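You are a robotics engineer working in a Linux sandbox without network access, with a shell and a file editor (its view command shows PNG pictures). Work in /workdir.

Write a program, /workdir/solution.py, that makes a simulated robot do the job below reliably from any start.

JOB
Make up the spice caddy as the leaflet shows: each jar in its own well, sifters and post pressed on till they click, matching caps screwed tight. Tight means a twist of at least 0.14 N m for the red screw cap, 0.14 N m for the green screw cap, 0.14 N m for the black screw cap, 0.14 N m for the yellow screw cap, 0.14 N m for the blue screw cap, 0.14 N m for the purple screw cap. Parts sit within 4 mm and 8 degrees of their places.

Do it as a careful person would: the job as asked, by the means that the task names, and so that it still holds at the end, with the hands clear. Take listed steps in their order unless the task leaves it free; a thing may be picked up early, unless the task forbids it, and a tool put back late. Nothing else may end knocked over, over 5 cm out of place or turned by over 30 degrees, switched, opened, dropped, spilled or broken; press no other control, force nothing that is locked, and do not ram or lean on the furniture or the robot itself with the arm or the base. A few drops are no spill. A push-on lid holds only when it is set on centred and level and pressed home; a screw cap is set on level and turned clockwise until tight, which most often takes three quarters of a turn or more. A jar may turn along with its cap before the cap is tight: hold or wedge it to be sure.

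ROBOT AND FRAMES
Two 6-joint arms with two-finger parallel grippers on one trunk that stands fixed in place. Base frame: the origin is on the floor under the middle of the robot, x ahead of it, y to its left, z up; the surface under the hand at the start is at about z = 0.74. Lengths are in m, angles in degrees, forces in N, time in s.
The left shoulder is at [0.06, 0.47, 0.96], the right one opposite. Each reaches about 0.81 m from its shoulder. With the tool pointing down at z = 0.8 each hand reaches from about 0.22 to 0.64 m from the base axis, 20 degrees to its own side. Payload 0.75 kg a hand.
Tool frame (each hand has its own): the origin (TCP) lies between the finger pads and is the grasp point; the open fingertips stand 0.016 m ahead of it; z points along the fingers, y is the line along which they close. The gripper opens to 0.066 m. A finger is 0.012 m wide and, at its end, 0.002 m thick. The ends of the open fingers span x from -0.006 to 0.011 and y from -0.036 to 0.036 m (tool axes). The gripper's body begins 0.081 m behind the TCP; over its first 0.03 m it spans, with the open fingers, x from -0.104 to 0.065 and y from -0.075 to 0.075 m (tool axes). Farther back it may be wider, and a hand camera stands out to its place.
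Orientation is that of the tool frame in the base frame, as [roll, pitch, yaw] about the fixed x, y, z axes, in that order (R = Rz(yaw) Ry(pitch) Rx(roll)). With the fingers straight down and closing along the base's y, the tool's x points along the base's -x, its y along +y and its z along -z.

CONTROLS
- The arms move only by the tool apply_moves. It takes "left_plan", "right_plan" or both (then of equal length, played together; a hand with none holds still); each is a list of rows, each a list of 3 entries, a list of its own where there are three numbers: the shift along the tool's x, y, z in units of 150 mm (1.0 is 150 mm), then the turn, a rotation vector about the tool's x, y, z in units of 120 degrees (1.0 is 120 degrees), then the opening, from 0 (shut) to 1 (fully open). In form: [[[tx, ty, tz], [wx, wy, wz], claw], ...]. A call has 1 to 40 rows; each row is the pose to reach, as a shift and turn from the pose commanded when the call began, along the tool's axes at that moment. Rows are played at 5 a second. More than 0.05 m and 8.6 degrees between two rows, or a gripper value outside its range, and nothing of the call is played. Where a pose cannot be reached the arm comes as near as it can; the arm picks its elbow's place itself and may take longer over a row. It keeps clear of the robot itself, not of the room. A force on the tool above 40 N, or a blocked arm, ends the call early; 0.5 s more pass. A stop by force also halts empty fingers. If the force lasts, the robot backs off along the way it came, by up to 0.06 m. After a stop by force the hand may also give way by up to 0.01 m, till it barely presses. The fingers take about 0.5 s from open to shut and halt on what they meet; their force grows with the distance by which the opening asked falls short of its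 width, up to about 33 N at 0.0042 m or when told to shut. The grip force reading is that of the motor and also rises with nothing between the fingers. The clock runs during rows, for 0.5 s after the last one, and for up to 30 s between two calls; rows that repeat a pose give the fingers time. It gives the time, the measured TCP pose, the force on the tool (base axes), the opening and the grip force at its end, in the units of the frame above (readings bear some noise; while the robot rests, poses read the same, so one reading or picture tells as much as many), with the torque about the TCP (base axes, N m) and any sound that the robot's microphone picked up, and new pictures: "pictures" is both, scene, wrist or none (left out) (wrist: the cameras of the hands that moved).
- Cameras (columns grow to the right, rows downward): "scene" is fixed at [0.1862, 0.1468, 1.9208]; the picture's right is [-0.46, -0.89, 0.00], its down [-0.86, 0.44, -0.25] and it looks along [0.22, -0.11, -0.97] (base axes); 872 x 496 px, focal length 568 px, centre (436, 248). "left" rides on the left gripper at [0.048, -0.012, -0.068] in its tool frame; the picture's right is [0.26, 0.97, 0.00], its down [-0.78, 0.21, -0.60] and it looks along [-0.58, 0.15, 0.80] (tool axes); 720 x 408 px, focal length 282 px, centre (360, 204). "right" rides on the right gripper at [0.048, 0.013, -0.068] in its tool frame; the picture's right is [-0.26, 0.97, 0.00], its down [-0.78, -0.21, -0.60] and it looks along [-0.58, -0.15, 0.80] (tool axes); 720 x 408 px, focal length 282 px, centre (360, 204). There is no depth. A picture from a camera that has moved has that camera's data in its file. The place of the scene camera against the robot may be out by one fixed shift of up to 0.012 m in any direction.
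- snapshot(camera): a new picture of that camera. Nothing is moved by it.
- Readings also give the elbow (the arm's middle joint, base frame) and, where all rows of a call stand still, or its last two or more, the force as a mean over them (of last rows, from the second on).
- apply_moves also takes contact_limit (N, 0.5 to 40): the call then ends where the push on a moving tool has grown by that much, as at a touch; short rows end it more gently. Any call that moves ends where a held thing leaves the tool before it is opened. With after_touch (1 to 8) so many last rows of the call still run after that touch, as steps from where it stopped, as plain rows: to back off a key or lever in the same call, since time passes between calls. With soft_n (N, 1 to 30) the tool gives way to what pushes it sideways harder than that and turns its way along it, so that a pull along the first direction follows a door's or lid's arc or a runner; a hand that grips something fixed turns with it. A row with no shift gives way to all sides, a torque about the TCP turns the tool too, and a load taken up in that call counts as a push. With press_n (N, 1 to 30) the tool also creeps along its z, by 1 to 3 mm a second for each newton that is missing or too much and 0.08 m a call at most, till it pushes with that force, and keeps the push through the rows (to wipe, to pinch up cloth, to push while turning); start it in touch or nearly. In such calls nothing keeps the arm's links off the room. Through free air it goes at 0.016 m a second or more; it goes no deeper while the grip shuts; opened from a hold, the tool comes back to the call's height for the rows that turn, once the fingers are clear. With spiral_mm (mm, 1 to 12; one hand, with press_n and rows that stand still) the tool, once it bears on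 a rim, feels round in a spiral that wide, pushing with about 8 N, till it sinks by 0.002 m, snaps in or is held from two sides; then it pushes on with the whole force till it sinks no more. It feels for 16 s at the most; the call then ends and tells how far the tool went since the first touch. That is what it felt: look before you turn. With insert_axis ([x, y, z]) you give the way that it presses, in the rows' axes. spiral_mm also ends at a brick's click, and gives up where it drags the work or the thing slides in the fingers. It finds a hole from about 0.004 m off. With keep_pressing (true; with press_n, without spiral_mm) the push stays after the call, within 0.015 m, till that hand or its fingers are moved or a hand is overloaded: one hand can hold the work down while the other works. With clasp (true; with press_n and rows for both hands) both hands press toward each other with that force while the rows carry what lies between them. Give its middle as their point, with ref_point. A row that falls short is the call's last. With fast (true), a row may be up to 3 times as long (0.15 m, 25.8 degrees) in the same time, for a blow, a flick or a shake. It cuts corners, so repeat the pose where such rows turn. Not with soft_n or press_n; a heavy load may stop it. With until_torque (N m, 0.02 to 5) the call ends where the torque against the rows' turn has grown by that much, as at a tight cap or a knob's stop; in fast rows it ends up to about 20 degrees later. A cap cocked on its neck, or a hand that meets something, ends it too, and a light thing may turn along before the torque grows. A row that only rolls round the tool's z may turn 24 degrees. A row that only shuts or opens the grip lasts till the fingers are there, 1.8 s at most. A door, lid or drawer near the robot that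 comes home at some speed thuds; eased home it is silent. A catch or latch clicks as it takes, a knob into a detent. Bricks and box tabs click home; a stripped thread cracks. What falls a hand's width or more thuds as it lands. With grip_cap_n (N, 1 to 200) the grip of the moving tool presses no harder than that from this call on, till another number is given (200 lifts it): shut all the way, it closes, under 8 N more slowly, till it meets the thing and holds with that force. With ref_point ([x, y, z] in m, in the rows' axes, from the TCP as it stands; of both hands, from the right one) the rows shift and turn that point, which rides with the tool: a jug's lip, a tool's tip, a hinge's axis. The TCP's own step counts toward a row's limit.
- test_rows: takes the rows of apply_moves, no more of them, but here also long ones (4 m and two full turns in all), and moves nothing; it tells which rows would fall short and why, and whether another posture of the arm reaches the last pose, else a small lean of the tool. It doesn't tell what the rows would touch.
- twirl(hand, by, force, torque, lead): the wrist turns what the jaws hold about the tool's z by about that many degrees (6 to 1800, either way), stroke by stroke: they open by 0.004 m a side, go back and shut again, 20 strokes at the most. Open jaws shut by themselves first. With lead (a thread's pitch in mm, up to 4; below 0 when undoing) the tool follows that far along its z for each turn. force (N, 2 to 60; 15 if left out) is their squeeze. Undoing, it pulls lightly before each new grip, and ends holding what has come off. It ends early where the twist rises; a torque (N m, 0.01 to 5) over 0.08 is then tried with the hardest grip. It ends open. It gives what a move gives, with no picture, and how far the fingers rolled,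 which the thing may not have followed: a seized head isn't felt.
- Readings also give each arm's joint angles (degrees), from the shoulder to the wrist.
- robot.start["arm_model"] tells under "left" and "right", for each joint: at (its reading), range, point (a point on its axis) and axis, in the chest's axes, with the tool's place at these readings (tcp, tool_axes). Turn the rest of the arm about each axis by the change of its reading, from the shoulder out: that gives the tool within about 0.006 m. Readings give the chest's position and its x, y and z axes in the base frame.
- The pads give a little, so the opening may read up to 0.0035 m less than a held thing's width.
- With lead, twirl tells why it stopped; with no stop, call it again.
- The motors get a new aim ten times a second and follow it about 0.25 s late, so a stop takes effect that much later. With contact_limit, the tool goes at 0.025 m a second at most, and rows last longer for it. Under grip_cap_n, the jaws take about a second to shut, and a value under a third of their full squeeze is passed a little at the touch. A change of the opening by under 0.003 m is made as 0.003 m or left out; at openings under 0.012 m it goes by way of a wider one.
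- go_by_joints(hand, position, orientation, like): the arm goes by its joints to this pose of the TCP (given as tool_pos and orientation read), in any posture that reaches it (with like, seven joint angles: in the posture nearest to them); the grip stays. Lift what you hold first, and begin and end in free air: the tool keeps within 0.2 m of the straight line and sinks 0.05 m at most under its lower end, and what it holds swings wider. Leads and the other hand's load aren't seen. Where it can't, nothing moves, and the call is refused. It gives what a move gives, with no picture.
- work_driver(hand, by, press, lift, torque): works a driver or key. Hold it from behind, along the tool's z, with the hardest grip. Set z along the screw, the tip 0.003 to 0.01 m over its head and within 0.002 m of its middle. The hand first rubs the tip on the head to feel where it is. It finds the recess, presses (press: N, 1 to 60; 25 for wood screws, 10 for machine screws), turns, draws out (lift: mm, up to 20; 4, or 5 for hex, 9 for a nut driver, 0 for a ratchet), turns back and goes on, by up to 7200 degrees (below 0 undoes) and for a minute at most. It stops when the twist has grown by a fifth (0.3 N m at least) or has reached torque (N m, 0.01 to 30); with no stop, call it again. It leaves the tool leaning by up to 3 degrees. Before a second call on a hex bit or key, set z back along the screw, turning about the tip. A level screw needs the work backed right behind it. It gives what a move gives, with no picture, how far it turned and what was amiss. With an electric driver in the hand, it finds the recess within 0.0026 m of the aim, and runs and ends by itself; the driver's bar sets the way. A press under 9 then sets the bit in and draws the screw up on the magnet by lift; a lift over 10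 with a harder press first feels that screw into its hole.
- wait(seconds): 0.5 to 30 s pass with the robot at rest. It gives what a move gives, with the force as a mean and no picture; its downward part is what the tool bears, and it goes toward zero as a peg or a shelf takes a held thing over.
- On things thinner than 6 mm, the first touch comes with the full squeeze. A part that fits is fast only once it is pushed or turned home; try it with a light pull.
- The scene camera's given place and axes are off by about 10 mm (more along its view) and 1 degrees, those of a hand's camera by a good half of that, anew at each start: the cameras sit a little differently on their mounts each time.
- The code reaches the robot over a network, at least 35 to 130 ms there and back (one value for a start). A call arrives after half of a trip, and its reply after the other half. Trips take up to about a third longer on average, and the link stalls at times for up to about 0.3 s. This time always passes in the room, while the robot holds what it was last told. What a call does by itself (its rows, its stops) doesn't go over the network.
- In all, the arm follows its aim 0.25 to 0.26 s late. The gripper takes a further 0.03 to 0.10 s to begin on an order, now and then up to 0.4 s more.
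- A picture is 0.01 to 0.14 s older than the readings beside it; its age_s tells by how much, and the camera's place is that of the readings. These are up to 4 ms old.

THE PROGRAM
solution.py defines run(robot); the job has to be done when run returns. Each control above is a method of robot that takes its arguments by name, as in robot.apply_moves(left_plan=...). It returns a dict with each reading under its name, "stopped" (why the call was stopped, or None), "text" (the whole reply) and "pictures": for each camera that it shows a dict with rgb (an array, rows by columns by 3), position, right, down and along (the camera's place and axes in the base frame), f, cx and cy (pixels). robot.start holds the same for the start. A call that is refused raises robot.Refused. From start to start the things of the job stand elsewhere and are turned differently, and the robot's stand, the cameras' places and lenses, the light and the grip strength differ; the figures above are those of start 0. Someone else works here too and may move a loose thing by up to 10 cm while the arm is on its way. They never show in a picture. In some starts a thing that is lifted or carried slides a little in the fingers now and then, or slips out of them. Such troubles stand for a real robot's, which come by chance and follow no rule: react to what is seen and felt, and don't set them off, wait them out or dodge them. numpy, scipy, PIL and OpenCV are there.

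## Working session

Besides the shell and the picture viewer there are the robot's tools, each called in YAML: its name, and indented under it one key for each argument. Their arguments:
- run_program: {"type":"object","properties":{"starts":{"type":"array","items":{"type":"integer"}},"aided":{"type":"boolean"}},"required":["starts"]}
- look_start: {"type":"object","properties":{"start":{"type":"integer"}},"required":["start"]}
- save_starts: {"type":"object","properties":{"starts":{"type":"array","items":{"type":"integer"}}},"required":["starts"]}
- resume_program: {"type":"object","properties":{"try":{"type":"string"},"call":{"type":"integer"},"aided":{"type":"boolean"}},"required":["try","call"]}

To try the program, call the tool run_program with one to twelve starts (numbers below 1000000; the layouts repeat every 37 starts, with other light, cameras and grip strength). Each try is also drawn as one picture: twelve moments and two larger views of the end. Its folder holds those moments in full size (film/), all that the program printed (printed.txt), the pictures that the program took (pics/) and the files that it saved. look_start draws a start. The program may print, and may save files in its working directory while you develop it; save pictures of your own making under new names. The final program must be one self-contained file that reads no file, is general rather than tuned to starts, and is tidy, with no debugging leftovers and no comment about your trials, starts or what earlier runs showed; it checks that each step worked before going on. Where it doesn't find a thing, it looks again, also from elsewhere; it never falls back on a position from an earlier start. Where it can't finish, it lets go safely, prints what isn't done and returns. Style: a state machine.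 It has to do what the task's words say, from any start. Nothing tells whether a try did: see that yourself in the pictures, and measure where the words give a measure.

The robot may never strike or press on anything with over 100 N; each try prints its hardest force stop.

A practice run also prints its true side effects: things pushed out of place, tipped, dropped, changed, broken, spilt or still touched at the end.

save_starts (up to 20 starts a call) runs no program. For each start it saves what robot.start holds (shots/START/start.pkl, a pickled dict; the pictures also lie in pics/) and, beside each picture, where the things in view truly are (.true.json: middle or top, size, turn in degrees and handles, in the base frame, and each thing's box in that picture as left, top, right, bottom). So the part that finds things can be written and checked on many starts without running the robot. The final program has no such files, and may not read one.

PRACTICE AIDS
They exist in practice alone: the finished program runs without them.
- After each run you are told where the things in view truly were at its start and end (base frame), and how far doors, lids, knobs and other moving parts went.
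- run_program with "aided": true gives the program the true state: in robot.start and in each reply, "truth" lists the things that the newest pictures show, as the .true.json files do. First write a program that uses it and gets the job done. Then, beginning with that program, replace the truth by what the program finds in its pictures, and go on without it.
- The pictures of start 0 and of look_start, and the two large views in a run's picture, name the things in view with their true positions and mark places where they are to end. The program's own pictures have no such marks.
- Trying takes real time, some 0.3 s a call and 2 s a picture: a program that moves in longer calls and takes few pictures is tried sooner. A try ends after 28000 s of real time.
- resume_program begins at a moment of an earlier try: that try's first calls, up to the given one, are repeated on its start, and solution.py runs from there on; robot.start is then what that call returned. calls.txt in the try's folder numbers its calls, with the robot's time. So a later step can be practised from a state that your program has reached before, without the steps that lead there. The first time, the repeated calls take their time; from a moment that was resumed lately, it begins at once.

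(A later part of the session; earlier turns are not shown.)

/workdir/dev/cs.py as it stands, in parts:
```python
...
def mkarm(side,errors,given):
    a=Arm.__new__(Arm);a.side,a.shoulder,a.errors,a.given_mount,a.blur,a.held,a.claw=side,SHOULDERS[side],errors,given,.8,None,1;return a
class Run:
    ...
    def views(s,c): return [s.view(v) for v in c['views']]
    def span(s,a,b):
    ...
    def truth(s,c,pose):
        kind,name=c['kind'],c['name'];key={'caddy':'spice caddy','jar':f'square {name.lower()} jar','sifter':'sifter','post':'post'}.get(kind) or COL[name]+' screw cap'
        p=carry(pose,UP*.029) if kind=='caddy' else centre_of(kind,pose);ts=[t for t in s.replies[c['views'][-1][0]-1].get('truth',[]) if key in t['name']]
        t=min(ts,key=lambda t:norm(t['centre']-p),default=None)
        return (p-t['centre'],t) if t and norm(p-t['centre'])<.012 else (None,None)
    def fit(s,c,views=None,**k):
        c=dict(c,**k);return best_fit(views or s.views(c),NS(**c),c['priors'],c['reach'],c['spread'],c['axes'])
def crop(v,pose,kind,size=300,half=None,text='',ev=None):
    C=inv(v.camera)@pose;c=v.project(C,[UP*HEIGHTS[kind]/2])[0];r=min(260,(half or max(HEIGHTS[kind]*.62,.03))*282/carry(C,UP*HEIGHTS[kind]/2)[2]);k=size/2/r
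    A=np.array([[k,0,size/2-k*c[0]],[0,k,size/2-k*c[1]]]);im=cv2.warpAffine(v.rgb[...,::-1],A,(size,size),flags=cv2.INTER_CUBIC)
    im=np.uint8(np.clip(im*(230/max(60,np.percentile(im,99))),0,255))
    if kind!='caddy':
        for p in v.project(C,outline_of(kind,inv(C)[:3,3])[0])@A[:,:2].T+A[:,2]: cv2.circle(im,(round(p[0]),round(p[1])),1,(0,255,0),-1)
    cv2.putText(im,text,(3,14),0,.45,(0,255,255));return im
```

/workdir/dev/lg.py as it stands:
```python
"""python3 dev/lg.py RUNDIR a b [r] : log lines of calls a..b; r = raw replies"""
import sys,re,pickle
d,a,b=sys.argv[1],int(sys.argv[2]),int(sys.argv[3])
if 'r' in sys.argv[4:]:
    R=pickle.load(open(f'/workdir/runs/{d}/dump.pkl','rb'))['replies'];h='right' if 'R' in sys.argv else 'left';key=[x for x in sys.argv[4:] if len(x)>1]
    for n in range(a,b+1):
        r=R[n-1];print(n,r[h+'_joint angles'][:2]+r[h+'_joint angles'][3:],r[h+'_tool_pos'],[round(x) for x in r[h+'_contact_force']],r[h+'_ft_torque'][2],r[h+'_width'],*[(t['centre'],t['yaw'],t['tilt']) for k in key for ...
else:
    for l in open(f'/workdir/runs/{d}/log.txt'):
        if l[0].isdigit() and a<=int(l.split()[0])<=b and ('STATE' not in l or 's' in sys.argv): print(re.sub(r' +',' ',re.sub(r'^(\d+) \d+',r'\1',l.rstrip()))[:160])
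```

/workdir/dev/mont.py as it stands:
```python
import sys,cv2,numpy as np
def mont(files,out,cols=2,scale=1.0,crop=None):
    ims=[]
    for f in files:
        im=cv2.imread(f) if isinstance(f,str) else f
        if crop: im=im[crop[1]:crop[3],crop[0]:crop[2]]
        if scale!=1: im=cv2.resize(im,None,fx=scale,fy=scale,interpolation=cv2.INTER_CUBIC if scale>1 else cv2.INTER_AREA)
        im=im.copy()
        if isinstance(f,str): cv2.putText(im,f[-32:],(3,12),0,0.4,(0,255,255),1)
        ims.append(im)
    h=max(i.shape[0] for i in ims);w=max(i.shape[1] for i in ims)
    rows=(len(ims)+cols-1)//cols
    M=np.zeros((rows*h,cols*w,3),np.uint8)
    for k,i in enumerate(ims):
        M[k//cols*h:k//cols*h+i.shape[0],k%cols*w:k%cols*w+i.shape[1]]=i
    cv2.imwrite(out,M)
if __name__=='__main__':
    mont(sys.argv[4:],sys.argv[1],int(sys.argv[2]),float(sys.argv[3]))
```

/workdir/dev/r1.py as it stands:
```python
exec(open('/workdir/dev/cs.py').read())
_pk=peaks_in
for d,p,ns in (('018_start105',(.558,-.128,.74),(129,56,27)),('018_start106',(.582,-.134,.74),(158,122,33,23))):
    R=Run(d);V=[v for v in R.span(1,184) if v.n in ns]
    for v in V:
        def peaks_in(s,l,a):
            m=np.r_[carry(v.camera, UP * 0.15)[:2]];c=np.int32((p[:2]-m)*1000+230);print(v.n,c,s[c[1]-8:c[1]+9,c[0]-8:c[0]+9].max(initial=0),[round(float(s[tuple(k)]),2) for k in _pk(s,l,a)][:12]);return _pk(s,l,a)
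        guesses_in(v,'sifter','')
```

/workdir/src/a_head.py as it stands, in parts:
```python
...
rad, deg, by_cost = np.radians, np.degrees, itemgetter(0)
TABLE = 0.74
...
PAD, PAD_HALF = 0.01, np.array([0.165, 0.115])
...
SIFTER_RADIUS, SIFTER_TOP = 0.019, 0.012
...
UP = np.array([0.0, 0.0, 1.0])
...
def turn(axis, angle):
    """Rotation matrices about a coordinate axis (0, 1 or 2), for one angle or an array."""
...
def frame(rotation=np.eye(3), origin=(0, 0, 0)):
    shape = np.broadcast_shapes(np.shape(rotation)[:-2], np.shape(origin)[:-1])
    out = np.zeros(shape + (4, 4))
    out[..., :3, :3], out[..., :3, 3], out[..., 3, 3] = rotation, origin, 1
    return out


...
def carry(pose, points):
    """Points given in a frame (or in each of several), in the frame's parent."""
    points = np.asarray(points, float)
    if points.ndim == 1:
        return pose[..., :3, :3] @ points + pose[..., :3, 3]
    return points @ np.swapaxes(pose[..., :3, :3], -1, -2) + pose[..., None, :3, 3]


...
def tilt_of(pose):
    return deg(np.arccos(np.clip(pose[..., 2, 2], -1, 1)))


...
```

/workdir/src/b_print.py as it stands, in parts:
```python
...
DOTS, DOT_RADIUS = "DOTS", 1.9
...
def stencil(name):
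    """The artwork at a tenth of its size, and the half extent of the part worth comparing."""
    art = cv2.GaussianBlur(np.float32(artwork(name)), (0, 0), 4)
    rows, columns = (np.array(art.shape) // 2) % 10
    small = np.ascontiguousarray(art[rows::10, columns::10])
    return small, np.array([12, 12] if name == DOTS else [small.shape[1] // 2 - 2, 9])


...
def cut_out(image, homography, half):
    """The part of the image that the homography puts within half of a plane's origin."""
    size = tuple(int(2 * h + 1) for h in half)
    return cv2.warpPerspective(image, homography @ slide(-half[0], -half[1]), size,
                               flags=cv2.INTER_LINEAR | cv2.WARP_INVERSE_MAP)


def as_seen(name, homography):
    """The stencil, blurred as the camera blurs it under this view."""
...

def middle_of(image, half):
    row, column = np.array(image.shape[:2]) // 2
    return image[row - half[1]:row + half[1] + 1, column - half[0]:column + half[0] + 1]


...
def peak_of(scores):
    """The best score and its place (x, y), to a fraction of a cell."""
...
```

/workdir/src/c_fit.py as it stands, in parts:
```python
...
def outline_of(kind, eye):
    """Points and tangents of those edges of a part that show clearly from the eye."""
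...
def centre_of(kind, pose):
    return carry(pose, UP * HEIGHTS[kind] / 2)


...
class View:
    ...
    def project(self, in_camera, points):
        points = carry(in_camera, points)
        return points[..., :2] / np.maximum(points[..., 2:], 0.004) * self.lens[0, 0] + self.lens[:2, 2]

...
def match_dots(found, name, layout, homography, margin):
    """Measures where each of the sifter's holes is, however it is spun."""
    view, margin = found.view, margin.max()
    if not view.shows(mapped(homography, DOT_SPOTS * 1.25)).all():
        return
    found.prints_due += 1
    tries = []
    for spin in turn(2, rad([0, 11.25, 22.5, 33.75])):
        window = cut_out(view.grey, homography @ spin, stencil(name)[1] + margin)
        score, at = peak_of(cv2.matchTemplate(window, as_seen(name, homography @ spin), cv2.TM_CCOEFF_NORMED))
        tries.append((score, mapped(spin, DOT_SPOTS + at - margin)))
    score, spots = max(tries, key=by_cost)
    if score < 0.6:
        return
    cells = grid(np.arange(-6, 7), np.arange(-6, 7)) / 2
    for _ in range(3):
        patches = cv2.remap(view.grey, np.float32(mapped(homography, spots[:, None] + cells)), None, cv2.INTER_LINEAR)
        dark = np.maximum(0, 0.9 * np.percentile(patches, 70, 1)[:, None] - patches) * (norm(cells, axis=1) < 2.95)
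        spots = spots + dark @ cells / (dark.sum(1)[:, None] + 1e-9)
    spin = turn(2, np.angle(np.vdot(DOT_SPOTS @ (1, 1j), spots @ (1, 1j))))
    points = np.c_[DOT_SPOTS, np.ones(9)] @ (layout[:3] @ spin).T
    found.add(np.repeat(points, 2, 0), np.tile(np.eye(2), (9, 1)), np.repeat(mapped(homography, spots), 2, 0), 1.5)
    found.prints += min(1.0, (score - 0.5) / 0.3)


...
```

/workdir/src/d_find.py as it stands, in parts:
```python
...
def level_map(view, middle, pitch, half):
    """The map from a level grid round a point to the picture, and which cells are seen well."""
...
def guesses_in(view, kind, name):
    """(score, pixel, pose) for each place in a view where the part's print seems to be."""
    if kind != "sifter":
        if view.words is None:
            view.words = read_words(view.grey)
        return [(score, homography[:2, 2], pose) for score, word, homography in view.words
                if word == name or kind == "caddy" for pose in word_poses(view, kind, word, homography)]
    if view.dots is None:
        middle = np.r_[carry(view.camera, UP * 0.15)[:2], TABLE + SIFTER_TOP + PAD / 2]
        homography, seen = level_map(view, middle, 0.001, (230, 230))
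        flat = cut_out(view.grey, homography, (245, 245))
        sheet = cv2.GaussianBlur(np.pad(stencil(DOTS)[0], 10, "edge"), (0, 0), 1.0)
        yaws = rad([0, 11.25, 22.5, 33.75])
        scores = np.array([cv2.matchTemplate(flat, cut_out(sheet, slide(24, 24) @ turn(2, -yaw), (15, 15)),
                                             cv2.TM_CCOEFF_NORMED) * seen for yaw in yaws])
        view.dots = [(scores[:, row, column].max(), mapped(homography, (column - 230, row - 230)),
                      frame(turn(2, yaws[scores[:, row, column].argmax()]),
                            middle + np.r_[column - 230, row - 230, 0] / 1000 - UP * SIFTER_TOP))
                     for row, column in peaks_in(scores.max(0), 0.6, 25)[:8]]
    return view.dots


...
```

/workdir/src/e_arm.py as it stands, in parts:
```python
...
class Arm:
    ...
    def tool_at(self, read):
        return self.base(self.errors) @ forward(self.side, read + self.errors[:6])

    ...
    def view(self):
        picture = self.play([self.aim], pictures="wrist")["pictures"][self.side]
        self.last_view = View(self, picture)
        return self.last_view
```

```bash
cd /workdir; sed -n 26,40p src/b_print.py; python3 - <<'E'
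exec(open('/workdir/dev/cs.py').read())
print(stencil(DOTS)[0].shape); print(np.int32(stencil(DOTS)[0][::2,::2]/stencil(DOTS)[0].max()*9))
R=Run('018_start106');v=[v for v in R.span(158,158)][0]
middle = np.r_[carry(v.camera, UP * 0.15)[:2], TABLE + SIFTER_TOP + PAD / 2]
H, seen = level_map(v, middle, 0.001, (230, 230))
flat = cut_out(v.grey, H, (230, 230));x=flat[249-20:249+21,267-20:267+21];print(np.int32(x[::2,::2]/x.max()*9))
E
```

```text
@lru_cache(None)
def artwork(name):
    """A word in 200 px type, or the sifter's holes at 10 px a mm, light for light, centred."""
    if name == DOTS:
        art = np.full((281, 281), 255, np.uint8)
        for x, y in DOT_SPOTS * 10:
            cv2.circle(art, (round(140 + x), round(140 + y)), round(DOT_RADIUS * 10), 0, -1)
        return art
    strokes, pen = [], 0.0
    for i, letter in enumerate(name):
        advance, path = LETTERS[letter]
        strokes += [np.array([p.split(",") for p in stroke.split()], float) + (pen, 0)
                    for stroke in path.split("|")]
(29, 29)
[[9 9 9 9 9 9 9 9 9 9 9 9 9 9 9]
 [9 9 9 9 9 9 8 8 8 9 9 9 9 9 9]
 [9 9 9 9 8 9 6 0 6 9 8 9 9 9 9]
 [9 9 9 6 2 8 7 0 7 8 2 6 9 9 9]
 [9 9 8 2 0 8 8 8 8 8 0 2 8 9 9]
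 [9 9 9 8 8 8 9 9 9 8 8 8 9 9 9]
 [9 8 6 7 8 9 8 5 8 9 8 7 6 8 9]
 [9 8 0 0 8 9 5 0 5 9 8 0 0 8 9]
 [9 8 6 7 8 9 8 5 8 9 8 7 6 8 9]
 [9 9 9 8 8 8 9 9 9 8 8 8 9 9 9]
 [9 9 8 2 0 8 8 8 8 8 0 2 8 9 9]
 [9 9 9 6 2 8 7 0 7 8 2 6 9 9 9]
 [9 9 9 9 8 9 6 0 6 9 8 9 9 9 9]
 [9 9 9 9 9 9 8 8 8 9 9 9 9 9 9]
 [9 9 9 9 9 9 9 9 9 9 9 9 9 9 9]]
[[1 1 1 1 2 1 1 1 1 1 1 1 1 2 2 2 1 1 1 1 1]
 [1 1 1 1 1 1 1 1 1 1 1 1 1 1 2 1 1 1 1 1 1]
 [1 1 1 1 1 1 1 1 1 1 0 1 1 1 1 1 1 1 1 1 1]
 [1 1 1 1 1 6 6 6 6 6 6 6 6 0 1 1 1 1 1 1 1]
 [1 1 1 0 6 6 6 6 6 6 6 6 6 6 4 1 1 1 1 1 1]
 [1 1 2 6 6 6 6 6 6 6 6 6 6 6 6 5 1 1 1 1 1]
 [1 0 6 6 6 6 6 6 0 2 6 6 6 6 6 6 4 1 1 1 1]
 [1 5 6 6 6 7 6 7 0 0 6 2 0 6 6 6 6 0 1 1 1]
 [2 6 6 6 6 0 0 6 7 6 6 0 0 7 6 6 6 6 1 1 1]
 [6 6 6 6 6 0 0 6 6 6 6 6 7 6 6 6 6 6 1 1 1]
 [6 6 6 6 6 6 6 6 6 5 6 6 6 0 5 6 6 6 0 1 1]
 [6 6 6 6 0 0 6 6 0 0 8 6 7 0 0 6 6 6 0 1 1]
 [5 6 6 6 0 0 6 6 8 1 6 6 6 7 6 6 6 6 1 1 1]
 [4 6 6 6 6 6 6 6 6 6 6 6 2 7 6 6 7 7 1 1 2]
 [3 6 6 6 6 8 0 5 6 6 6 7 0 0 7 7 7 4 1 1 2]
 [3 3 6 6 6 5 0 3 6 0 1 6 7 7 7 7 7 1 1 1 2]
 [1 3 6 6 6 6 6 6 7 0 0 6 7 7 7 7 4 1 1 1 2]
 [0 1 4 6 6 6 6 6 6 6 6 6 7 7 7 6 0 1 1 2 2]
 [0 1 1 4 6 6 6 6 6 6 6 7 7 7 5 0 1 1 1 2 2]
 [1 0 1 1 2 2 7 6 6 6 7 6 7 3 0 1 1 1 1 2 2]
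 [1 0 0 0 1 1 2 3 5 5 4 7 0 1 1 1 1 1 2 2 2]]
```

```bash
cd /workdir; grep -n "DOT_RADIUS" src/b_print.py | head -1; python3 - <<'E'
from dev.ed import *
sub('d','flat = cut_out(view.grey, homography, (245, 245))','flat = cut_out(view.grey, homography, (242, 242))')
sub('d','turn(2, -yaw), (15, 15)),','turn(2, -yaw), (12, 12)),')
E
python3 dev/r1.py; for s in 101 102 104 105 106; do grep -B1 "sifter is not to be seen in the hand" runs/018_start$s/log.txt | grep hold | sed "s/^/$s /" | cut -c1-190; done
```

```text
24:DOTS, DOT_RADIUS = "DOTS", 1.9
27 [155 397] 0.74610937 [0.92, 0.75]
56 [224 107] 0.696763 [0.7]
129 [214 237] 0.66867137 [0.67]
23 [340 347] 0.6982971 [0.7]
33 [249 310] 0.7040629 [0.7]
122 [311 270] 0.69191504 [0.83, 0.73, 0.69]
158 [267 249] 0.7135759 [0.71, 0.63]
101 116 240  hold paprika sifter p0.0/1.0 o0.00/0 w0 [0.3709 0.0211 0.7661] t0.8 err[0 5 0] tt1 #5 slid [ 0.  0.  0. -0. -0.  0.] 0.0367
101 119 244  hold paprika sifter p0.0/1.0 o0.00/0 w0 [0.3714 0.0197 0.7943] t1.0 err[0 5 0] tt1 #7 slid [0. 0. 0. 0. 0. 0.] 0.0367
101 122 247  hold paprika sifter p0.0/1.0 o0.00/0 w0 [0.3707 0.0193 0.8217] t1.1 err[0 5 0] tt1 #9 slid [-0.  0. -0.  0.  0.  0.] 0.0367
102 130 261  hold paprika sifter p0.0/1.0 o0.00/0 w0 [ 0.3854 -0.0169  0.7675] t0.0 err[  3 117  12] tt0 #7 slid [ 0. -0.  0. -0. -0. -0.] 0.0366
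102 830 1091  hold thyme sifter p0.0/1.0 o0.00/0 w0 [ 0.4594 -0.4598  0.7718] t0.4 err[ 2 -5  0] tt0 #106 slid [-0.  0.  0. -0. -0.  0.] 0.037
102 833 1095  hold thyme sifter p0.0/1.0 o0.00/0 w0 [ 0.4594 -0.4548  0.8017] t1.6 err[ 2 -5  0] tt1 #108 slid [-0.  0. -0. -0.  0. -0.] 0.037
102 836 1098  hold thyme sifter p0.0/1.0 o0.00/0 w0 [ 0.4624 -0.45    0.8333] t2.9 err[ 1 -5 -1] tt3 #110 slid [-0. -0.  0. -0.  0.  0.] 0.037
104 582 867  hold salt sifter p0.0/1.0 o0.00/0 w0 [0.2786 0.0151 0.7594] t1.8 err[-1  2 -1] tt2 #90 slid [-0. -0. -0.  0. -0. -0.] 0.037
104 609 899  hold salt sifter p0.0/1.0 o0.00/0 w0 [0.2856 0.0174 0.7681] t0.7 err[-1  2 -1] tt0 #96 slid [ 0. -0.  0.  0.  0. -0.] 0.037
104 612 903  hold salt sifter p0.0/1.0 o0.00/0 w0 [0.2836 0.0226 0.7899] t1.9 err[-1  3 -1] tt1 #98 slid [ 0. -0.  0.  0. -0.  0.] 0.037
104 646 949  hold mustard sifter p0.0/1.0 o0.00/0 w0 [ 0.3226 -0.4423  0.7743] t1.0 err[-106   -8   28] tt0 #101 slid [-0. -0. -0.  0.  0.  0.] 0.037
104 649 953  hold mustard sifter p0.0/1.0 o0.00/0 w0 [ 0.3285 -0.4388  0.8085] t1.9 err[-101   -5   63] tt0 #103 slid [ 0. -0. -0. -0.  0. -0.] 0.037
104 652 956  hold mustard sifter p0.0/1.0 o0.00/0 w0 [ 0.3332 -0.4354  0.843 ] t3.3 err[-96  -1  97] tt0 #105 slid [ 0. -0. -0. -0.  0.  0.] 0.037
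105 754 1190  hold salt sifter p0.0/1.0 o0.00/0 w0 [0.2382 0.0792 0.7708] t0.8 err[1 0 0] tt0 #97 slid [-0. -0. -0.  0. -0. -0.] 0.0369
105 757 1194  hold salt sifter p0.0/1.0 o0.00/0 w0 [0.24   0.0796 0.8048] t1.7 err[1 1 0] tt1 #99 slid [-0.  0.  0.  0. -0. -0.] 0.0369
105 760 1198  hold salt sifter p0.0/1.0 o0.00/0 w0 [0.2416 0.0799 0.8379] t2.5 err[1 0 0] tt2 #101 slid [-0.  0. -0. -0. -0. -0.] 0.0369
106 578 953  hold salt sifter p0.0/1.0 o0.00/0 w0 [ 0.2394 -0.0026  0.765 ] t1.6 err[-2  1  5] tt1 #62 slid [-0.  0.  0. -0.  0.  0.] 0.0367
```

```bash
cd /workdir; python3 - <<'E'
from dev.ed import *
sub('d','flat = cut_out(view.grey, homography, (242, 242))','flat = softened(cut_out(view.grey, homography, (242, 242)))')
sub('d','sheet = cv2.GaussianBlur(np.pad(stencil(DOTS)[0], 10, "edge"), (0, 0), 1.0)','sheet = softened(np.pad(stencil(DOTS)[0], 10, "edge"))')
sub('d','''        yaws = rad([0, 11.25, 22.5, 33.75])
''','')
sub('d','* seen for yaw in yaws])','* seen for yaw in DOT_SPINS])')
sub('d','frame(turn(2, yaws[scores[:, row, column].argmax()]),','frame(turn(2, DOT_SPINS[scores[:, row, column].argmax()]),')
sub('b','DOTS, DOT_RADIUS = "DOTS", 1.9','DOTS, DOT_RADIUS, DOT_SPINS = "DOTS", 1.9, rad(np.arange(0, 45, 7.5))')
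sub('b','def middle_of(','''def softened(image):
    return cv2.GaussianBlur(image, (0, 0), 0.9, borderType=cv2.BORDER_REPLICATE)


def middle_of(''')
sub('c','''    for spin in turn(2, rad([0, 11.25, 22.5, 33.75])):
        window = cut_out(view.grey, homography @ spin, stencil(name)[1] + margin)
        score, at = peak_of(cv2.matchTemplate(window, as_seen(name, homography @ spin), cv2.TM_CCOEFF_NORMED))
''','''    for spin in turn(2, DOT_SPINS):
        window = softened(cut_out(view.grey, homography @ spin, stencil(name)[1] + margin))
        model = softened(as_seen(name, homography @ spin))
        score, at = peak_of(cv2.matchTemplate(window, model, cv2.TM_CCOEFF_NORMED))
''')
E
python3 dev/r1.py; cat > dev/r2.py <<'E'
exec(open('/workdir/dev/cs.py').read())
for s,cs in ((101,(4,6)),(102,(6,105,107)),(104,(89,95,100,102)),(105,(96,98)),(106,(61,))):
    R=Run(f'018_start{s}')
    for i in cs:
        c=R.cases[i];f=R.fit(c);e,t=R.truth(c,f.pose);print(s,i,c['kind'],len(c['priors']),'p%.1f o%.2f'%(f.prints,f.outline),None if e is None else (e*1e3).round())
E
python3 dev/r2.py; for s in 101 102 104 105 106; do grep -B4 "did not close on" runs/018_start$s/log.txt | grep -v TROUBLE| sed "s/^/$s /" | cut -c1-170; done | head -64
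```

```text
27 [155 397] 0.707745 [0.94, 0.71]
56 [224 107] 0.64682186 [0.65]
129 [214 237] 0.6166413 [0.62]
23 [340 347] 0.86560595 [0.87]
33 [249 310] 0.84463286 [0.84]
122 [311 270] 0.8644699 [0.87, 0.86, 0.86]
158 [267 249] 0.9190947 [0.92, 0.74]
101 4 sifter 1 p2.0 o0.80 [-0.  5. -1.]
101 6 sifter 45 p0.0 o0.00 None
102 6 sifter 1 p2.0 o0.86 None
102 105 sifter 1 p2.0 o0.83 [ 2. -5. -1.]
102 107 sifter 45 p0.0 o0.00 None
104 89 sifter 1 p1.0 o0.83 [0. 3. 1.]
104 95 sifter 1 p2.0 o0.79 [-2.  2.  0.]
104 100 sifter 1 p2.0 o0.81 None
104 102 sifter 45 p0.0 o0.00 None
105 96 sifter 1 p1.0 o0.78 [ 1. -0.  0.]
105 98 sifter 45 p0.0 o0.00 [-8. -5.  6.]
106 61 sifter 1 p0.6 o0.83 [-2.  1.  1.]
101 795 1056   creep 19.9/1.6 11.4/0.5 1.3/0.5 -0.1/0.0 [ 7. -5.  1.]
101 796 1057  grip 0.0445
101 805 1077   creep 1.5/0.7 1.7/0.9 1.6/0.7 -3.2/0.4 [ 3. -3.  1.]
101 806 1078  grip 0.0515
101 --
101 837 1110   twist -10.5 1.8 0.36 0.0445
101 838 1111   twist -9.4 2.0 0.42 0.0445
101 843 1117   creep -3.6/1.4 -3.4/1.3 [-1.  1. -2.]
101 844 1118  grip 0.0523
101 --
101 969 1268   twist -109.7 1.2 0.21 0.0445
101 970 1268   twist -109.6 2.4 0.68 0.0445
101 974 1272   creep -1.7/0.9 [ 9. -6. -2.]
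101 975 1274  grip 0.0371
102 969 1272   twist 159.3 1.1 0.28 0.0447
102 970 1273   twist 160.6 1.1 0.38 0.0447
102 975 1281   creep -2.5/2.9 -4.3/0.7 [ 5. -4. -0.]
102 976 1282  grip 0.053
102 --
102 1015 1318   twist -65.6 1.4 0.34 0.0443
102 1016 1319   twist -64.4 1.6 0.42 0.0443
102 1019 1322   creep [-0. -0.  0.]
102 1020 1324  grip 0.0526
102 --
102 1150 1476   twist -47.3 2.1 0.36 0.0448
102 1151 1477   twist -45.9 2.0 0.44 0.0448
102 1155 1481   creep 0.0/1.2 [-1.  0. -0.]
102 1156 1486  grip 0.0516
102 --
102 1645 2095  update onion cap p0.9/1.0 o0.66/51 w1 [0.4833 0.0812 0.8477] t2.0 #193 moved [ 0.9 -0.3 -1. ]
102 1645 2095 STATE screw onion cap left
102 1656 2104   creep 25.5/2.9 15.4/0.2 11.1/1.4 7.1/0.6 3.5/0.2 2.0/0.4 -4.4/1.9 -5.4/1.9 -4.5/0.6 [-4.  2. -0.]
102 1657 2105  grip 0.0519
102 --
102 1668 2117  update onion cap p0.9/1.0 o0.61/51 w1 [0.4828 0.0815 0.8474] t2.1 #195 moved [-0.1 -0.6 -0.6]
102 1668 2117 STATE screw onion cap left
102 1677 2124   creep 17.6/0.9 7.8/0.3 1.6/0.8 -2.2/1.5 -2.8/1.7 -2.7/1.4 -5.1/0.4 [ 4. -4.  1.]
102 1678 2126  grip 0.0535
104 1240 1724   twist 61.9 2.1 0.19 0.044
104 1241 1724   twist 62.8 2.5 0.52 0.044
104 1251 1735   creep 1.9/2.9 1.9/2.2 2.1/1.6 2.0/1.0 1.5/0.8 1.2/0.6 -1.5/0.9 [ 4. -3.  0.]
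104 1252 1736  grip 0.0511
105 1034 1544   twist -114.7 1.8 0.32 0.0441
105 1035 1545   twist -113.7 2.1 0.45 0.0441
105 1039 1549   creep -4.7/0.7 [ 4. -4.  0.]
105 1040 1551  grip 0.0492
106 871 1339   twist -110.5 1.3 0.26 0.0443
106 872 1340   twist -109.3 1.3 0.48 0.0443
106 875 1343   creep [ 2. -2. -1.]
106 876 1345  grip 0.0501
```

```bash
cd /workdir; cat > dev/r2.py <<'E'
exec(open('/workdir/dev/cs.py').read())
ims=[]
for s,cs in ((101,(6,)),(102,(107,)),(104,(102,)),(105,(98,)),(106,(61,))):
    R=Run(f'018_start{s}')
    for i in cs:
        c=R.cases[i];ims.append(crop(R.views(c)[-1],R.cases[i-1]['pose'],'sifter',300,.035,f'{s} {i}'))
mont(ims,'v/q.png',5)
E
python3 dev/r2.py; python3 dev/lg.py 018_start101 940 975 | grep -v twist; python3 dev/lg.py 018_start101 955 975 r blue salt | cut -c1-220
```

```text
940 grip 0.0441
942 !! None stopped in row 19 (left hand): the torque grew by the amount asked; the commanded pose is now the measured one
949 creep 0.4/1.2 [-4. 3. -0.]
950 grip 0.0445
966 !! None stopped in row 4 (left hand): the torque grew by the amount asked; the commanded pose is now the measured one
974 creep -1.7/0.9 [ 9. -6. -2.]
975 grip 0.0371
975 TROUBLE salt cap the fingers did not close on the salt cap
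975 Traceback (most recent call last):
975 END real 1559 cpu 101 rss 208
955 [33.4, 41.2, 67.4, 3.9, 71.0, 155.6] [0.4941, 0.1685, 0.8519] [0, 0, 10] 0.06 0.0445 ([0.495, 0.171, 0.802], -93.0, 0)
956 [33.4, 41.2, 67.4, 3.9, 71.0, 154.3] [0.4941, 0.1685, 0.8519] [1, 0, 9] 0.09 0.0445 ([0.495, 0.171, 0.802], -93.0, 0)
957 [33.4, 41.2, 67.4, 3.9, 70.9, 153.0] [0.4942, 0.1685, 0.8519] [0, -1, 10] 0.01 0.0445 ([0.495, 0.171, 0.802], -93.0, 0)
958 [33.4, 41.2, 67.3, 3.9, 71.1, 151.9] [0.4942, 0.1685, 0.8519] [-6, 4, 7] 0.12 0.0445 ([0.496, 0.171, 0.802], -93.0, 0)
959 [33.4, 41.2, 67.3, 3.9, 71.0, 150.6] [0.4943, 0.1684, 0.8519] [0, -1, 11] 0.07 0.0445 ([0.496, 0.171, 0.802], -94.0, 0)
960 [33.4, 41.2, 67.3, 3.9, 71.0, 149.3] [0.4944, 0.1681, 0.8518] [0, 0, 11] 0.04 0.0445 ([0.496, 0.171, 0.802], -94.0, 0)
961 [33.4, 41.2, 67.3, 3.9, 71.0, 148.0] [0.4944, 0.1681, 0.8518] [1, -1, 8] 0.05 0.0445 ([0.496, 0.171, 0.802], -94.0, 0)
962 [33.4, 41.2, 67.3, 3.9, 71.0, 146.7] [0.4944, 0.1681, 0.8518] [1, -1, 8] 0.03 0.0445 ([0.496, 0.171, 0.802], -94.0, 0)
963 [33.4, 41.2, 67.2, 3.9, 71.0, 145.4] [0.4945, 0.1681, 0.8518] [1, -1, 10] 0.04 0.0445 ([0.496, 0.171, 0.802], -94.0, 1)
964 [33.4, 41.2, 67.4, 3.9, 70.9, 144.0] [0.4945, 0.1682, 0.8517] [0, -1, 10] 0.04 0.0445 ([0.496, 0.17, 0.802], -94.0, 0)
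965 [33.4, 41.2, 67.3, 3.9, 71.0, 142.8] [0.4944, 0.1682, 0.8518] [-6, 4, 7] 0.07 0.0445 ([0.496, 0.171, 0.802], -94.0, 1)
966 [33.4, 41.2, 67.3, 4.1, 70.9, 112.4] [0.4945, 0.1676, 0.8516] [-1, 1, 1] -0.05 0.0445 ([0.496, 0.171, 0.802], -91.0, 0)
967 [33.4, 41.2, 67.3, 4.1, 70.9, 111.8] [0.4943, 0.1678, 0.8517] [-4, 2, 0] 0.09 0.0445 ([0.496, 0.171, 0.802], -92.0, 0)
968 [33.4, 41.3, 67.3, 4.3, 71.0, 110.5] [0.494, 0.1676, 0.8518] [-4, 2, 0] 0.13 0.0445 ([0.496, 0.171, 0.802], -93.0, 1)
969 [33.5, 41.3, 67.2, 4.1, 71.0, 109.7] [0.4941, 0.167, 0.8517] [-2, 1, 0] 0.21 0.0445 ([0.496, 0.171, 0.802], -94.0, 1)
970 [33.4, 41.3, 67.2, 4.2, 71.0, 109.6] [0.4941, 0.167, 0.8517] [-7, 2, 0] 0.68 0.0445 ([0.496, 0.171, 0.802], -94.0, 1)
971 [33.4, 41.3, 67.2, 4.2, 71.0, 109.6] [0.494, 0.167, 0.8517] [-7, 4, -1] 0.05 0.0445 ([0.496, 0.171, 0.802], -94.0, 1)
972 [33.4, 41.3, 66.7, 4.2, 71.5, 109.6] [0.4946, 0.1666, 0.854] [-5, 3, 1] 0.02 0.0605 ([0.495, 0.17, 0.802], -94.0, 0)
973 [33.4, 41.3, 66.6, 3.9, 71.5, 160.3] [0.4956, 0.1671, 0.8546] [-2, 2, 0] -0.06 0.0605 ([0.495, 0.17, 0.802], -94.0, 0)
974 [33.4, 41.2, 67.8, 3.8, 69.9, 160.7] [0.4955, 0.1676, 0.8496] [9, -6, -2] 0.02 0.0605 ([0.495, 0.17, 0.802], -94.0, 0)
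975 [33.9, 40.9, 67.8, 3.9, 69.5, 160.8] [0.4947, 0.1631, 0.8524] [5, -4, -4] -0.01 0.0371 ([0.491, 0.175, 0.805], -91.0, 8)
```

View /workdir/v/q.png

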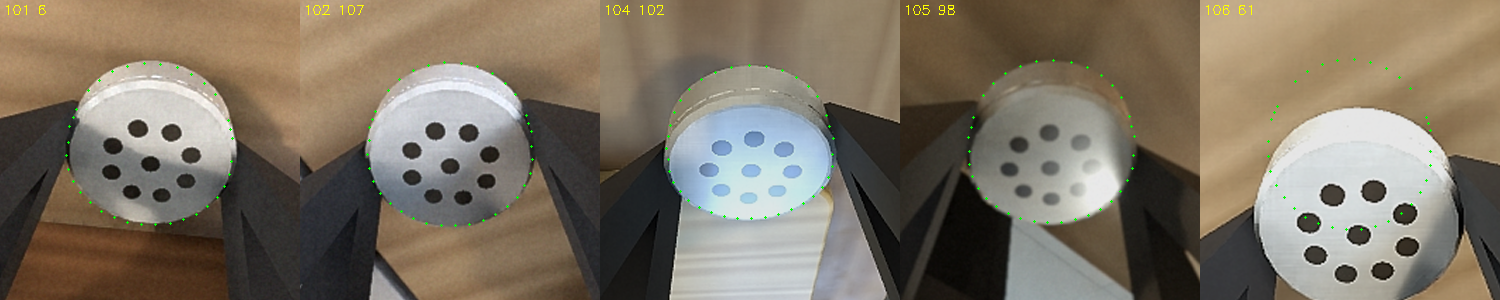

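```bash
cd /workdir; python3 - <<'E'
from dev.ed import *
cut('b','def softened(','def middle_of(','''def dark_spots(image):
    """How much darker than their surroundings small spots are, whatever the shading; softened."""
    around = cv2.morphologyEx(image, cv2.MORPH_CLOSE, cv2.getStructuringElement(cv2.MORPH_ELLIPSE, (7, 7)))
    return cv2.GaussianBlur(np.minimum(1 - image / (around + 1e-6), 0.6), (0, 0), 0.8)


''')
sub('c','softened','dark_spots',0);sub('d','softened','dark_spots',0)
E
python3 dev/r1.py; cat > dev/r2.py <<'E'
exec(open('/workdir/dev/cs.py').read())
for s,cs in ((101,(6,8)),(102,(107,109)),(104,(90,96,102)),(105,(98,100)),(106,(62,))):
    R=Run(f'018_start{s}')
    for i in cs:
        c=R.cases[i];f=R.fit(c);e,t=R.truth(c,f.pose);print(s,i,c['kind'],len(c['priors']),'p%.1f o%.2f'%(f.prints,f.outline),None if e is None else (e*1e3).round())
rows=[]
for s in range(100,107):
    R=Run(f'018_start{s}')
    for c in R.cases:
        if c['kind']=='cap' and c['axes'] is not None:
            n,side,read,w,err,given,*_=c['views'][0];T=mkarm(side,err,given).tool_at(read);rows.append(np.r_[centre_of('cap',inv(T)@c['pose'])*1e3,w*1e3,180-tilt_of(inv(T)@c['pose'])])
rows=np.array(rows);rows=rows[rows[:,4]<12]
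for a in np.arange(-5,7,1):
    m=abs(rows[:,0]-a)<=.5
    if m.any():print(a,m.sum(),rows[m,3].mean().round(2),rows[m,3].min(),rows[m,2].mean().round(1))
E
python3 dev/r2.py; grep -B9 "cap is not where" runs/018_start10[56]/log.txt | grep update| cut -c14-190
```

```text
27 [155 397] 0.8985861 [0.94, 0.9]
56 [224 107] 0.9298564 [0.93]
129 [214 237] 0.89613986 [0.9]
23 [340 347] 0.8878929 [0.89]
33 [249 310] 0.92874646 [0.93]
122 [311 270] 0.89747465 [0.93, 0.9, 0.88]
158 [267 249] 0.9021855 [0.91, 0.9]
101 6 sifter 45 p1.0 o0.83 [-1.  5. -0.]
101 8 sifter 45 p1.0 o0.83 [-0.  5.  0.]
102 107 sifter 45 p1.0 o0.83 [ 3. -5. -0.]
102 109 sifter 45 p1.0 o0.83 [ 3. -5. -1.]
104 90 sifter 1 p1.0 o0.83 [-1.  2. -0.]
104 96 sifter 1 p1.0 o0.80 [-1.  2. -0.]
104 102 sifter 45 p1.0 o0.83 None
105 98 sifter 45 p1.0 o0.76 [ 1.  0. -0.]
105 100 sifter 45 p1.0 o0.66 [ 1.  0. -1.]
106 62 sifter 1 p1.0 o0.80 [-1.  1.  1.]
-1 1 44.5 44.5 3.5
0 14 44.63 44.4 5.3
1 30 44.49 44.2 4.8
2 21 44.6 44.4 5.5
3 3 44.53 44.4 4.4
t105/log.txt-1302 1905  update pepper cap p0.0/2.0 o0.00/0 w0 [ 0.3395 -0.4524  0.753 ] t0.0 err[-81   3   0] tt0 #158 moved [ 0. -0.  0.]
t105/log.txt-1304 1910  update pepper cap p0.0/2.0 o0.00/0 w0 [ 0.3395 -0.4524  0.753 ] t0.0 err[-81   3   0] tt0 #160 moved [ 0. -0.  0.]
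t105/log.txt-1306 1914  update pepper cap p0.0/3.0 o0.00/0 w0 [ 0.3395 -0.4524  0.753 ] t0.0 err[-81   3   0] tt0 #162 moved [ 0. -0.  0.]
t105/log.txt-1308 1918  update pepper cap p0.0/4.0 o0.00/0 w0 [ 0.3395 -0.4524  0.753 ] t0.0 err[-81   3   0] tt0 #164 moved [ 0. -0.  0.]
t105/log.txt-1310 1921  update pepper cap p0.0/5.0 o0.00/0 w0 [ 0.3395 -0.4524  0.753 ] t0.0 err[-81   3   0] tt0 #166 moved [ 0. -0.  0.]
t106/log.txt-776 1212  update onion cap p0.0/2.0 o0.00/0 w0 [ 0.2968 -0.2993  0.763 ] t0.0 #93 moved [ 0. -0.  0.]
t106/log.txt-778 1214  update onion cap p0.0/2.0 o0.00/0 w0 [ 0.2968 -0.2993  0.763 ] t0.0 #95 moved [ 0. -0.  0.]
t106/log.txt-780 1217  update onion cap p0.0/3.0 o0.00/0 w0 [ 0.2968 -0.2993  0.763 ] t0.0 #97 moved [ 0. -0.  0.]
t106/log.txt-782 1220  update onion cap p0.0/4.0 o0.00/0 w0 [ 0.2968 -0.2993  0.763 ] t0.0 #99 moved [ 0. -0.  0.]
t106/log.txt-784 1224  update onion cap p0.0/5.0 o0.00/0 w0 [ 0.2968 -0.2993  0.763 ] t0.0 #101 moved [ 0. -0.  0.]
```

```bash
cd /workdir; python3 dev/lg.py 018_start105 1548 1700 | grep -v "route margin" | cut -c1-150 | head -70
```

```text
1549 twist -160.0 1.9 0.18 0.0447
1550 twist -159.1 2.3 0.46 0.0447
1558 update thyme cap p2.0/2.0 o0.55/78 w2 [0.352 0.1256 0.8472] t3.6 err[0 0 0] tt0 #185 moved [-0.7 -0.8 0.8]
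1558 screwed thyme cap aside 1.7 high -4.9 tilt 3.6
1558 plans post [(2.3, 'left', 60, True)]
1563 update post p0.0/0.0 o0.88/100 w2 [0.4598 0.3607 0.765 ] t88.7 #186 moved [ 0. -0.7 -2.3]
1570 creep 29.9/2.1 15.9/0.8 6.5/2.1 3.6/2.0 2.3/1.0 0.4/1.1 [-2. 1. 3.]
1571 grip 0.0303
1573 hold post p0.0/0.0 o0.77/25 w1 [0.4612 0.3607 0.7893] t86.9 #187 slid [-0.1 -2.2 -0.2 -0.2 0.3 1.5] 0.0303
1578 update caddy p2.0/2.0 o0.00/0 w2 [0.398 0.1297 0.7581] t0.4 err[1 1 0] tt0 #188 moved [-0.1 -0.1 0.1]
1580 update caddy p2.5/5.0 o0.00/0 w3 [0.3982 0.1295 0.7586] t0.2 err[1 1 0] tt0 #189 moved [ 0.3 -0.3 0.5]
1582 update caddy p2.5/8.5 o0.00/0 w3 [0.3982 0.1295 0.7587] t0.2 err[1 1 0] tt0 #190 moved [ 0. -0. 0.1]
1584 hold post p0.0/0.0 o0.77/25 w1 [0.3975 0.1338 0.8848] t1.4 #191 slid [-0.3 0.1 0.2 -0.7 0.2 1.5] 0.0303
1589 creep 6.4/2.2 3.5/2.2 0.2/2.7 0.0/1.6 -0.2/1.0 [1. 0. 0.]
1593 creep 4.6/1.4 4.5/1.5 4.4/1.1 4.3/1.2 [ 0. -4. 12.]
1596 hold post p0.0/0.0 o0.77/25 w1 [0.3979 0.1275 0.8867] t0.9 #192 slid [-0. 0.5 -0.1 -0.1 0.1 0.1] 0.0303
1599 creep 8.0/1.2 4.7/1.0 1.1/0.8 [-2. 3. 1.]
1605 creep 5.3/1.3 4.3/1.5 4.2/1.7 4.2/2.1 4.2/2.0 4.1/2.0 [ 0. -2. 10.]
1608 hold post p0.0/0.0 o0.77/25 w1 [0.3979 0.1286 0.8855] t1.5 #193 slid [-0.1 1.3 0.4 -0.4 -0. 0.1] 0.0303
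1612 creep 7.1/1.2 6.1/0.9 4.6/0.7 2.0/0.1 [-0. 3. 1.]
1617 creep 5.0/0.7 4.2/0.5 4.2/0.6 4.2/0.7 4.1/1.2 [-0. -1. 11.]
1620 hold post p0.0/0.0 o0.77/25 w1 [0.3995 0.1293 0.8866] t0.3 #194 slid [-0.1 -0.6 0.4 0.1 -0.1 -0.2] 0.0303
1624 creep 8.2/2.2 4.4/1.9 2.1/0.5 0.1/0.1 [ 4. -7. -2.]
1629 creep 4.5/0.3 4.5/0.2 4.5/0.2 4.4/0.2 4.6/0.1 [-4. 7. 8.]
1632 hold post p0.0/0.0 o0.77/25 w1 [0.3978 0.1293 0.8867] t0.4 #195 slid [-0. -0.6 0.2 0.2 -0.1 -0.2] 0.0303
1635 creep 7.1/0.6 3.0/1.0 -0.3/0.6 [ 3. -7. -1.]
1639 creep 4.5/0.6 4.5/0.6 4.6/0.7 4.4/1.2 [-5. 6. 8.]
1642 hold post p0.0/0.0 o0.77/25 w1 [0.3982 0.1284 0.8893] t0.8 #196 slid [-0. 0.6 0.1 -0.2 -0. -0.1] 0.0303
1646 creep 10.1/0.6 6.2/1.9 3.8/1.0 1.1/1.0 [-3. 7. 1.]
1650 creep 4.8/0.4 4.8/0.7 4.7/2.6 4.7/2.7 [-1. 0. 10.]
1651 TROUBLE post the post does not go in
1654 hold post p0.0/0.0 o0.77/25 w1 [0.3991 0.1286 0.9148] t0.4 #197 slid [-0.2 -0.5 0.7 0. -0.2 -0.3] 0.0303
1659 update caddy p3.5/3.5 o0.00/0 w2 [0.3978 0.1292 0.7578] t0.6 err[ 0 0 -1] tt0 #198 moved [-0.5 -0.3 -0.8]
1661 update caddy p4.0/6.0 o0.00/0 w3 [0.3979 0.1294 0.7578] t0.4 err[ 0 0 -1] tt0 #199 moved [ 0.2 0.2 -0.1]
1663 update caddy p4.5/6.5 o0.00/0 w4 [0.3979 0.1293 0.7578] t0.5 err[ 0 0 -1] tt0 #200 moved [-0. -0.1 0. ]
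1665 hold post p0.0/0.0 o0.57/56 w1 [0.3584 0.1031 0.8998] t36.9 #202 slid [ 2. -36.7 -0.6 -7.9 1. 12.7] 0.0264
1667 hold post p0.0/0.0 o0.54/72 w1 [0.3916 0.1219 0.857 ] t4.7 #204 slid [-3.8 -5.4 -6.3 -3.8 2. 24.8] 0.0264
1669 hold post p0.0/0.0 o0.51/72 w1 [0.4007 0.1327 0.8877] t1.0 #206 slid [ 0.3 -0.9 -0.9 -1.8 0.2 -5.3] 0.0264
1675 creep 7.4/3.9 4.1/2.6 -0.3/1.3 -1.5/1.1 -1.5/1.1 -1.4/1.0 [ 3. -2. -2.]
1677 creep 3.3/1.3 -0.2/1.0 [ 7. -5. 1.]
1681 creep 9.9/1.1 5.2/0.3 2.9/2.0 -0.7/1.1 [ 6. -4. 0.]
1682 press 9 [-1.1 -0.2 2.1] 0.9228
1683 press 15 [ 0. -0.3 1.7] 0.9043
1694 creep 22.3/0.9 16.4/0.6 6.3/0.8 3.3/0.6 0.9/1.4 [ 1. -2. 2.]
1696 TROUBLE post the post did not click
```

```bash
cd /workdir; cat > dev/r3.py <<'E'
exec(open('/workdir/dev/cs.py').read())
ims=[]
for s in (100,102,104,105,106):
    R=Run(f'018_start{s}');k=0;L=open(f'runs/018_start{s}/log.txt').read();print(s,re.findall(r'plans post.*',L))
    for i,c in enumerate(R.cases):
        if c['kind']=='post' and c['axes'] is not None and tilt_of(c['pose'])<8:
            v=R.views(c)[-1];ts=[t for t in R.replies[v.n-1].get('truth',[]) if 'post' in t['name']];k+=1
            if k<3: print(s,i,v.n,centre_of('post',c['pose']).round(4),(c['pose'][:2,2]*57).round(1),[(t['centre'],t['tilt']) for t in ts],(inv(v.tool)@c['pose'])[:3,2:].T.round(3).tolist())
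            if k==1:
                im=v.rgb[...,::-1].copy();C=inv(v.camera)@c['pose']
                for p in v.project(C,outline_of('post',inv(C)[:3,3])[0]): cv2.circle(im,(round(p[0]),round(p[1])),1,(0,255,0),-1)
                ims.append(im)
print([t for t in R.replies[-1].get('truth',[])][:1])
mont(ims[:4],'v/q.png',2)
E
python3 dev/r3.py
```

```text
100 ["plans post [(8.2, 'left', 90, False)]", "plans post [(1.6, 'left', 45, True)]", "plans post [(7.9, 'left', 90, False)]", "plans post [(2.0, 'left', 45, True)]"]
100 183 1571 [0.4075 0.1419 0.8828] [ 3.7 -2.6] [] [[-0.515, 0.031, -0.857], [0.068, -0.002, 0.142]]
100 184 1571 [0.4132 0.1384 0.8925] [-1.3  0.8] [] [[-0.424, 0.009, -0.906], [0.052, 0.001, 0.14]]
102 ["plans post [(7.5, 'left', 75, False)]", "plans post [(1.1, 'left', 45, True)]"]
102 208 1761 [0.4448 0.1632 0.8881] [-0.9 -0.8] [] [[-0.678, 0.006, -0.735], [0.089, -0.0, 0.1]]
102 209 1771 [0.4451 0.1654 0.8871] [1.4 1. ] [] [[-0.694, -0.012, -0.72], [0.091, 0.002, 0.098]]
104 ["plans post [(1.2, 'left', 45, True)]", "plans post [(1.2, 'left', 45, True)]"]
104 200 1502 [0.4153 0.1574 0.8845] [1.3 1.9] [] [[-0.692, -0.011, -0.722], [0.092, 0.002, 0.097]]
104 201 1504 [0.4136 0.1578 0.8833] [0.5 0.8] [] [[-0.682, -0.017, -0.731], [0.09, 0.002, 0.098]]
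105 ["plans post [(9.3, 'left', 75, False)]", "plans post [(2.3, 'left', 60, True)]"]
105 191 1584 [0.3975 0.1338 0.8848] [ 1.2 -0.6] [] [[-0.847, -0.003, -0.531], [0.11, 0.001, 0.076]]
105 192 1596 [0.3979 0.1275 0.8867] [0.1 0.9] [] [[-0.852, -0.002, -0.523], [0.111, 0.001, 0.075]]
106 ["plans post [(9.9, 'left', 75, False)]", "plans post [(9.8, 'left', 75, False)]", "plans post [(1.1, 'left', 45, True)]"]
106 161 1344 [0.3912 0.1191 0.8855] [0.6 0.3] [] [[-0.696, -0.011, -0.718], [0.09, 0.002, 0.103]]
106 162 1355 [0.392  0.1185 0.8841] [0.2 0.3] [] [[-0.697, -0.015, -0.717], [0.09, 0.002, 0.103]]
[{'name': 'spice caddy', 'centre': [0.394, 0.118, 0.769], 'size': [0.25, 0.19, 0.058], 'yaw': -94.0, 'tilt': 0, 'foot_top_z': [0.74, 0.798]}]
```

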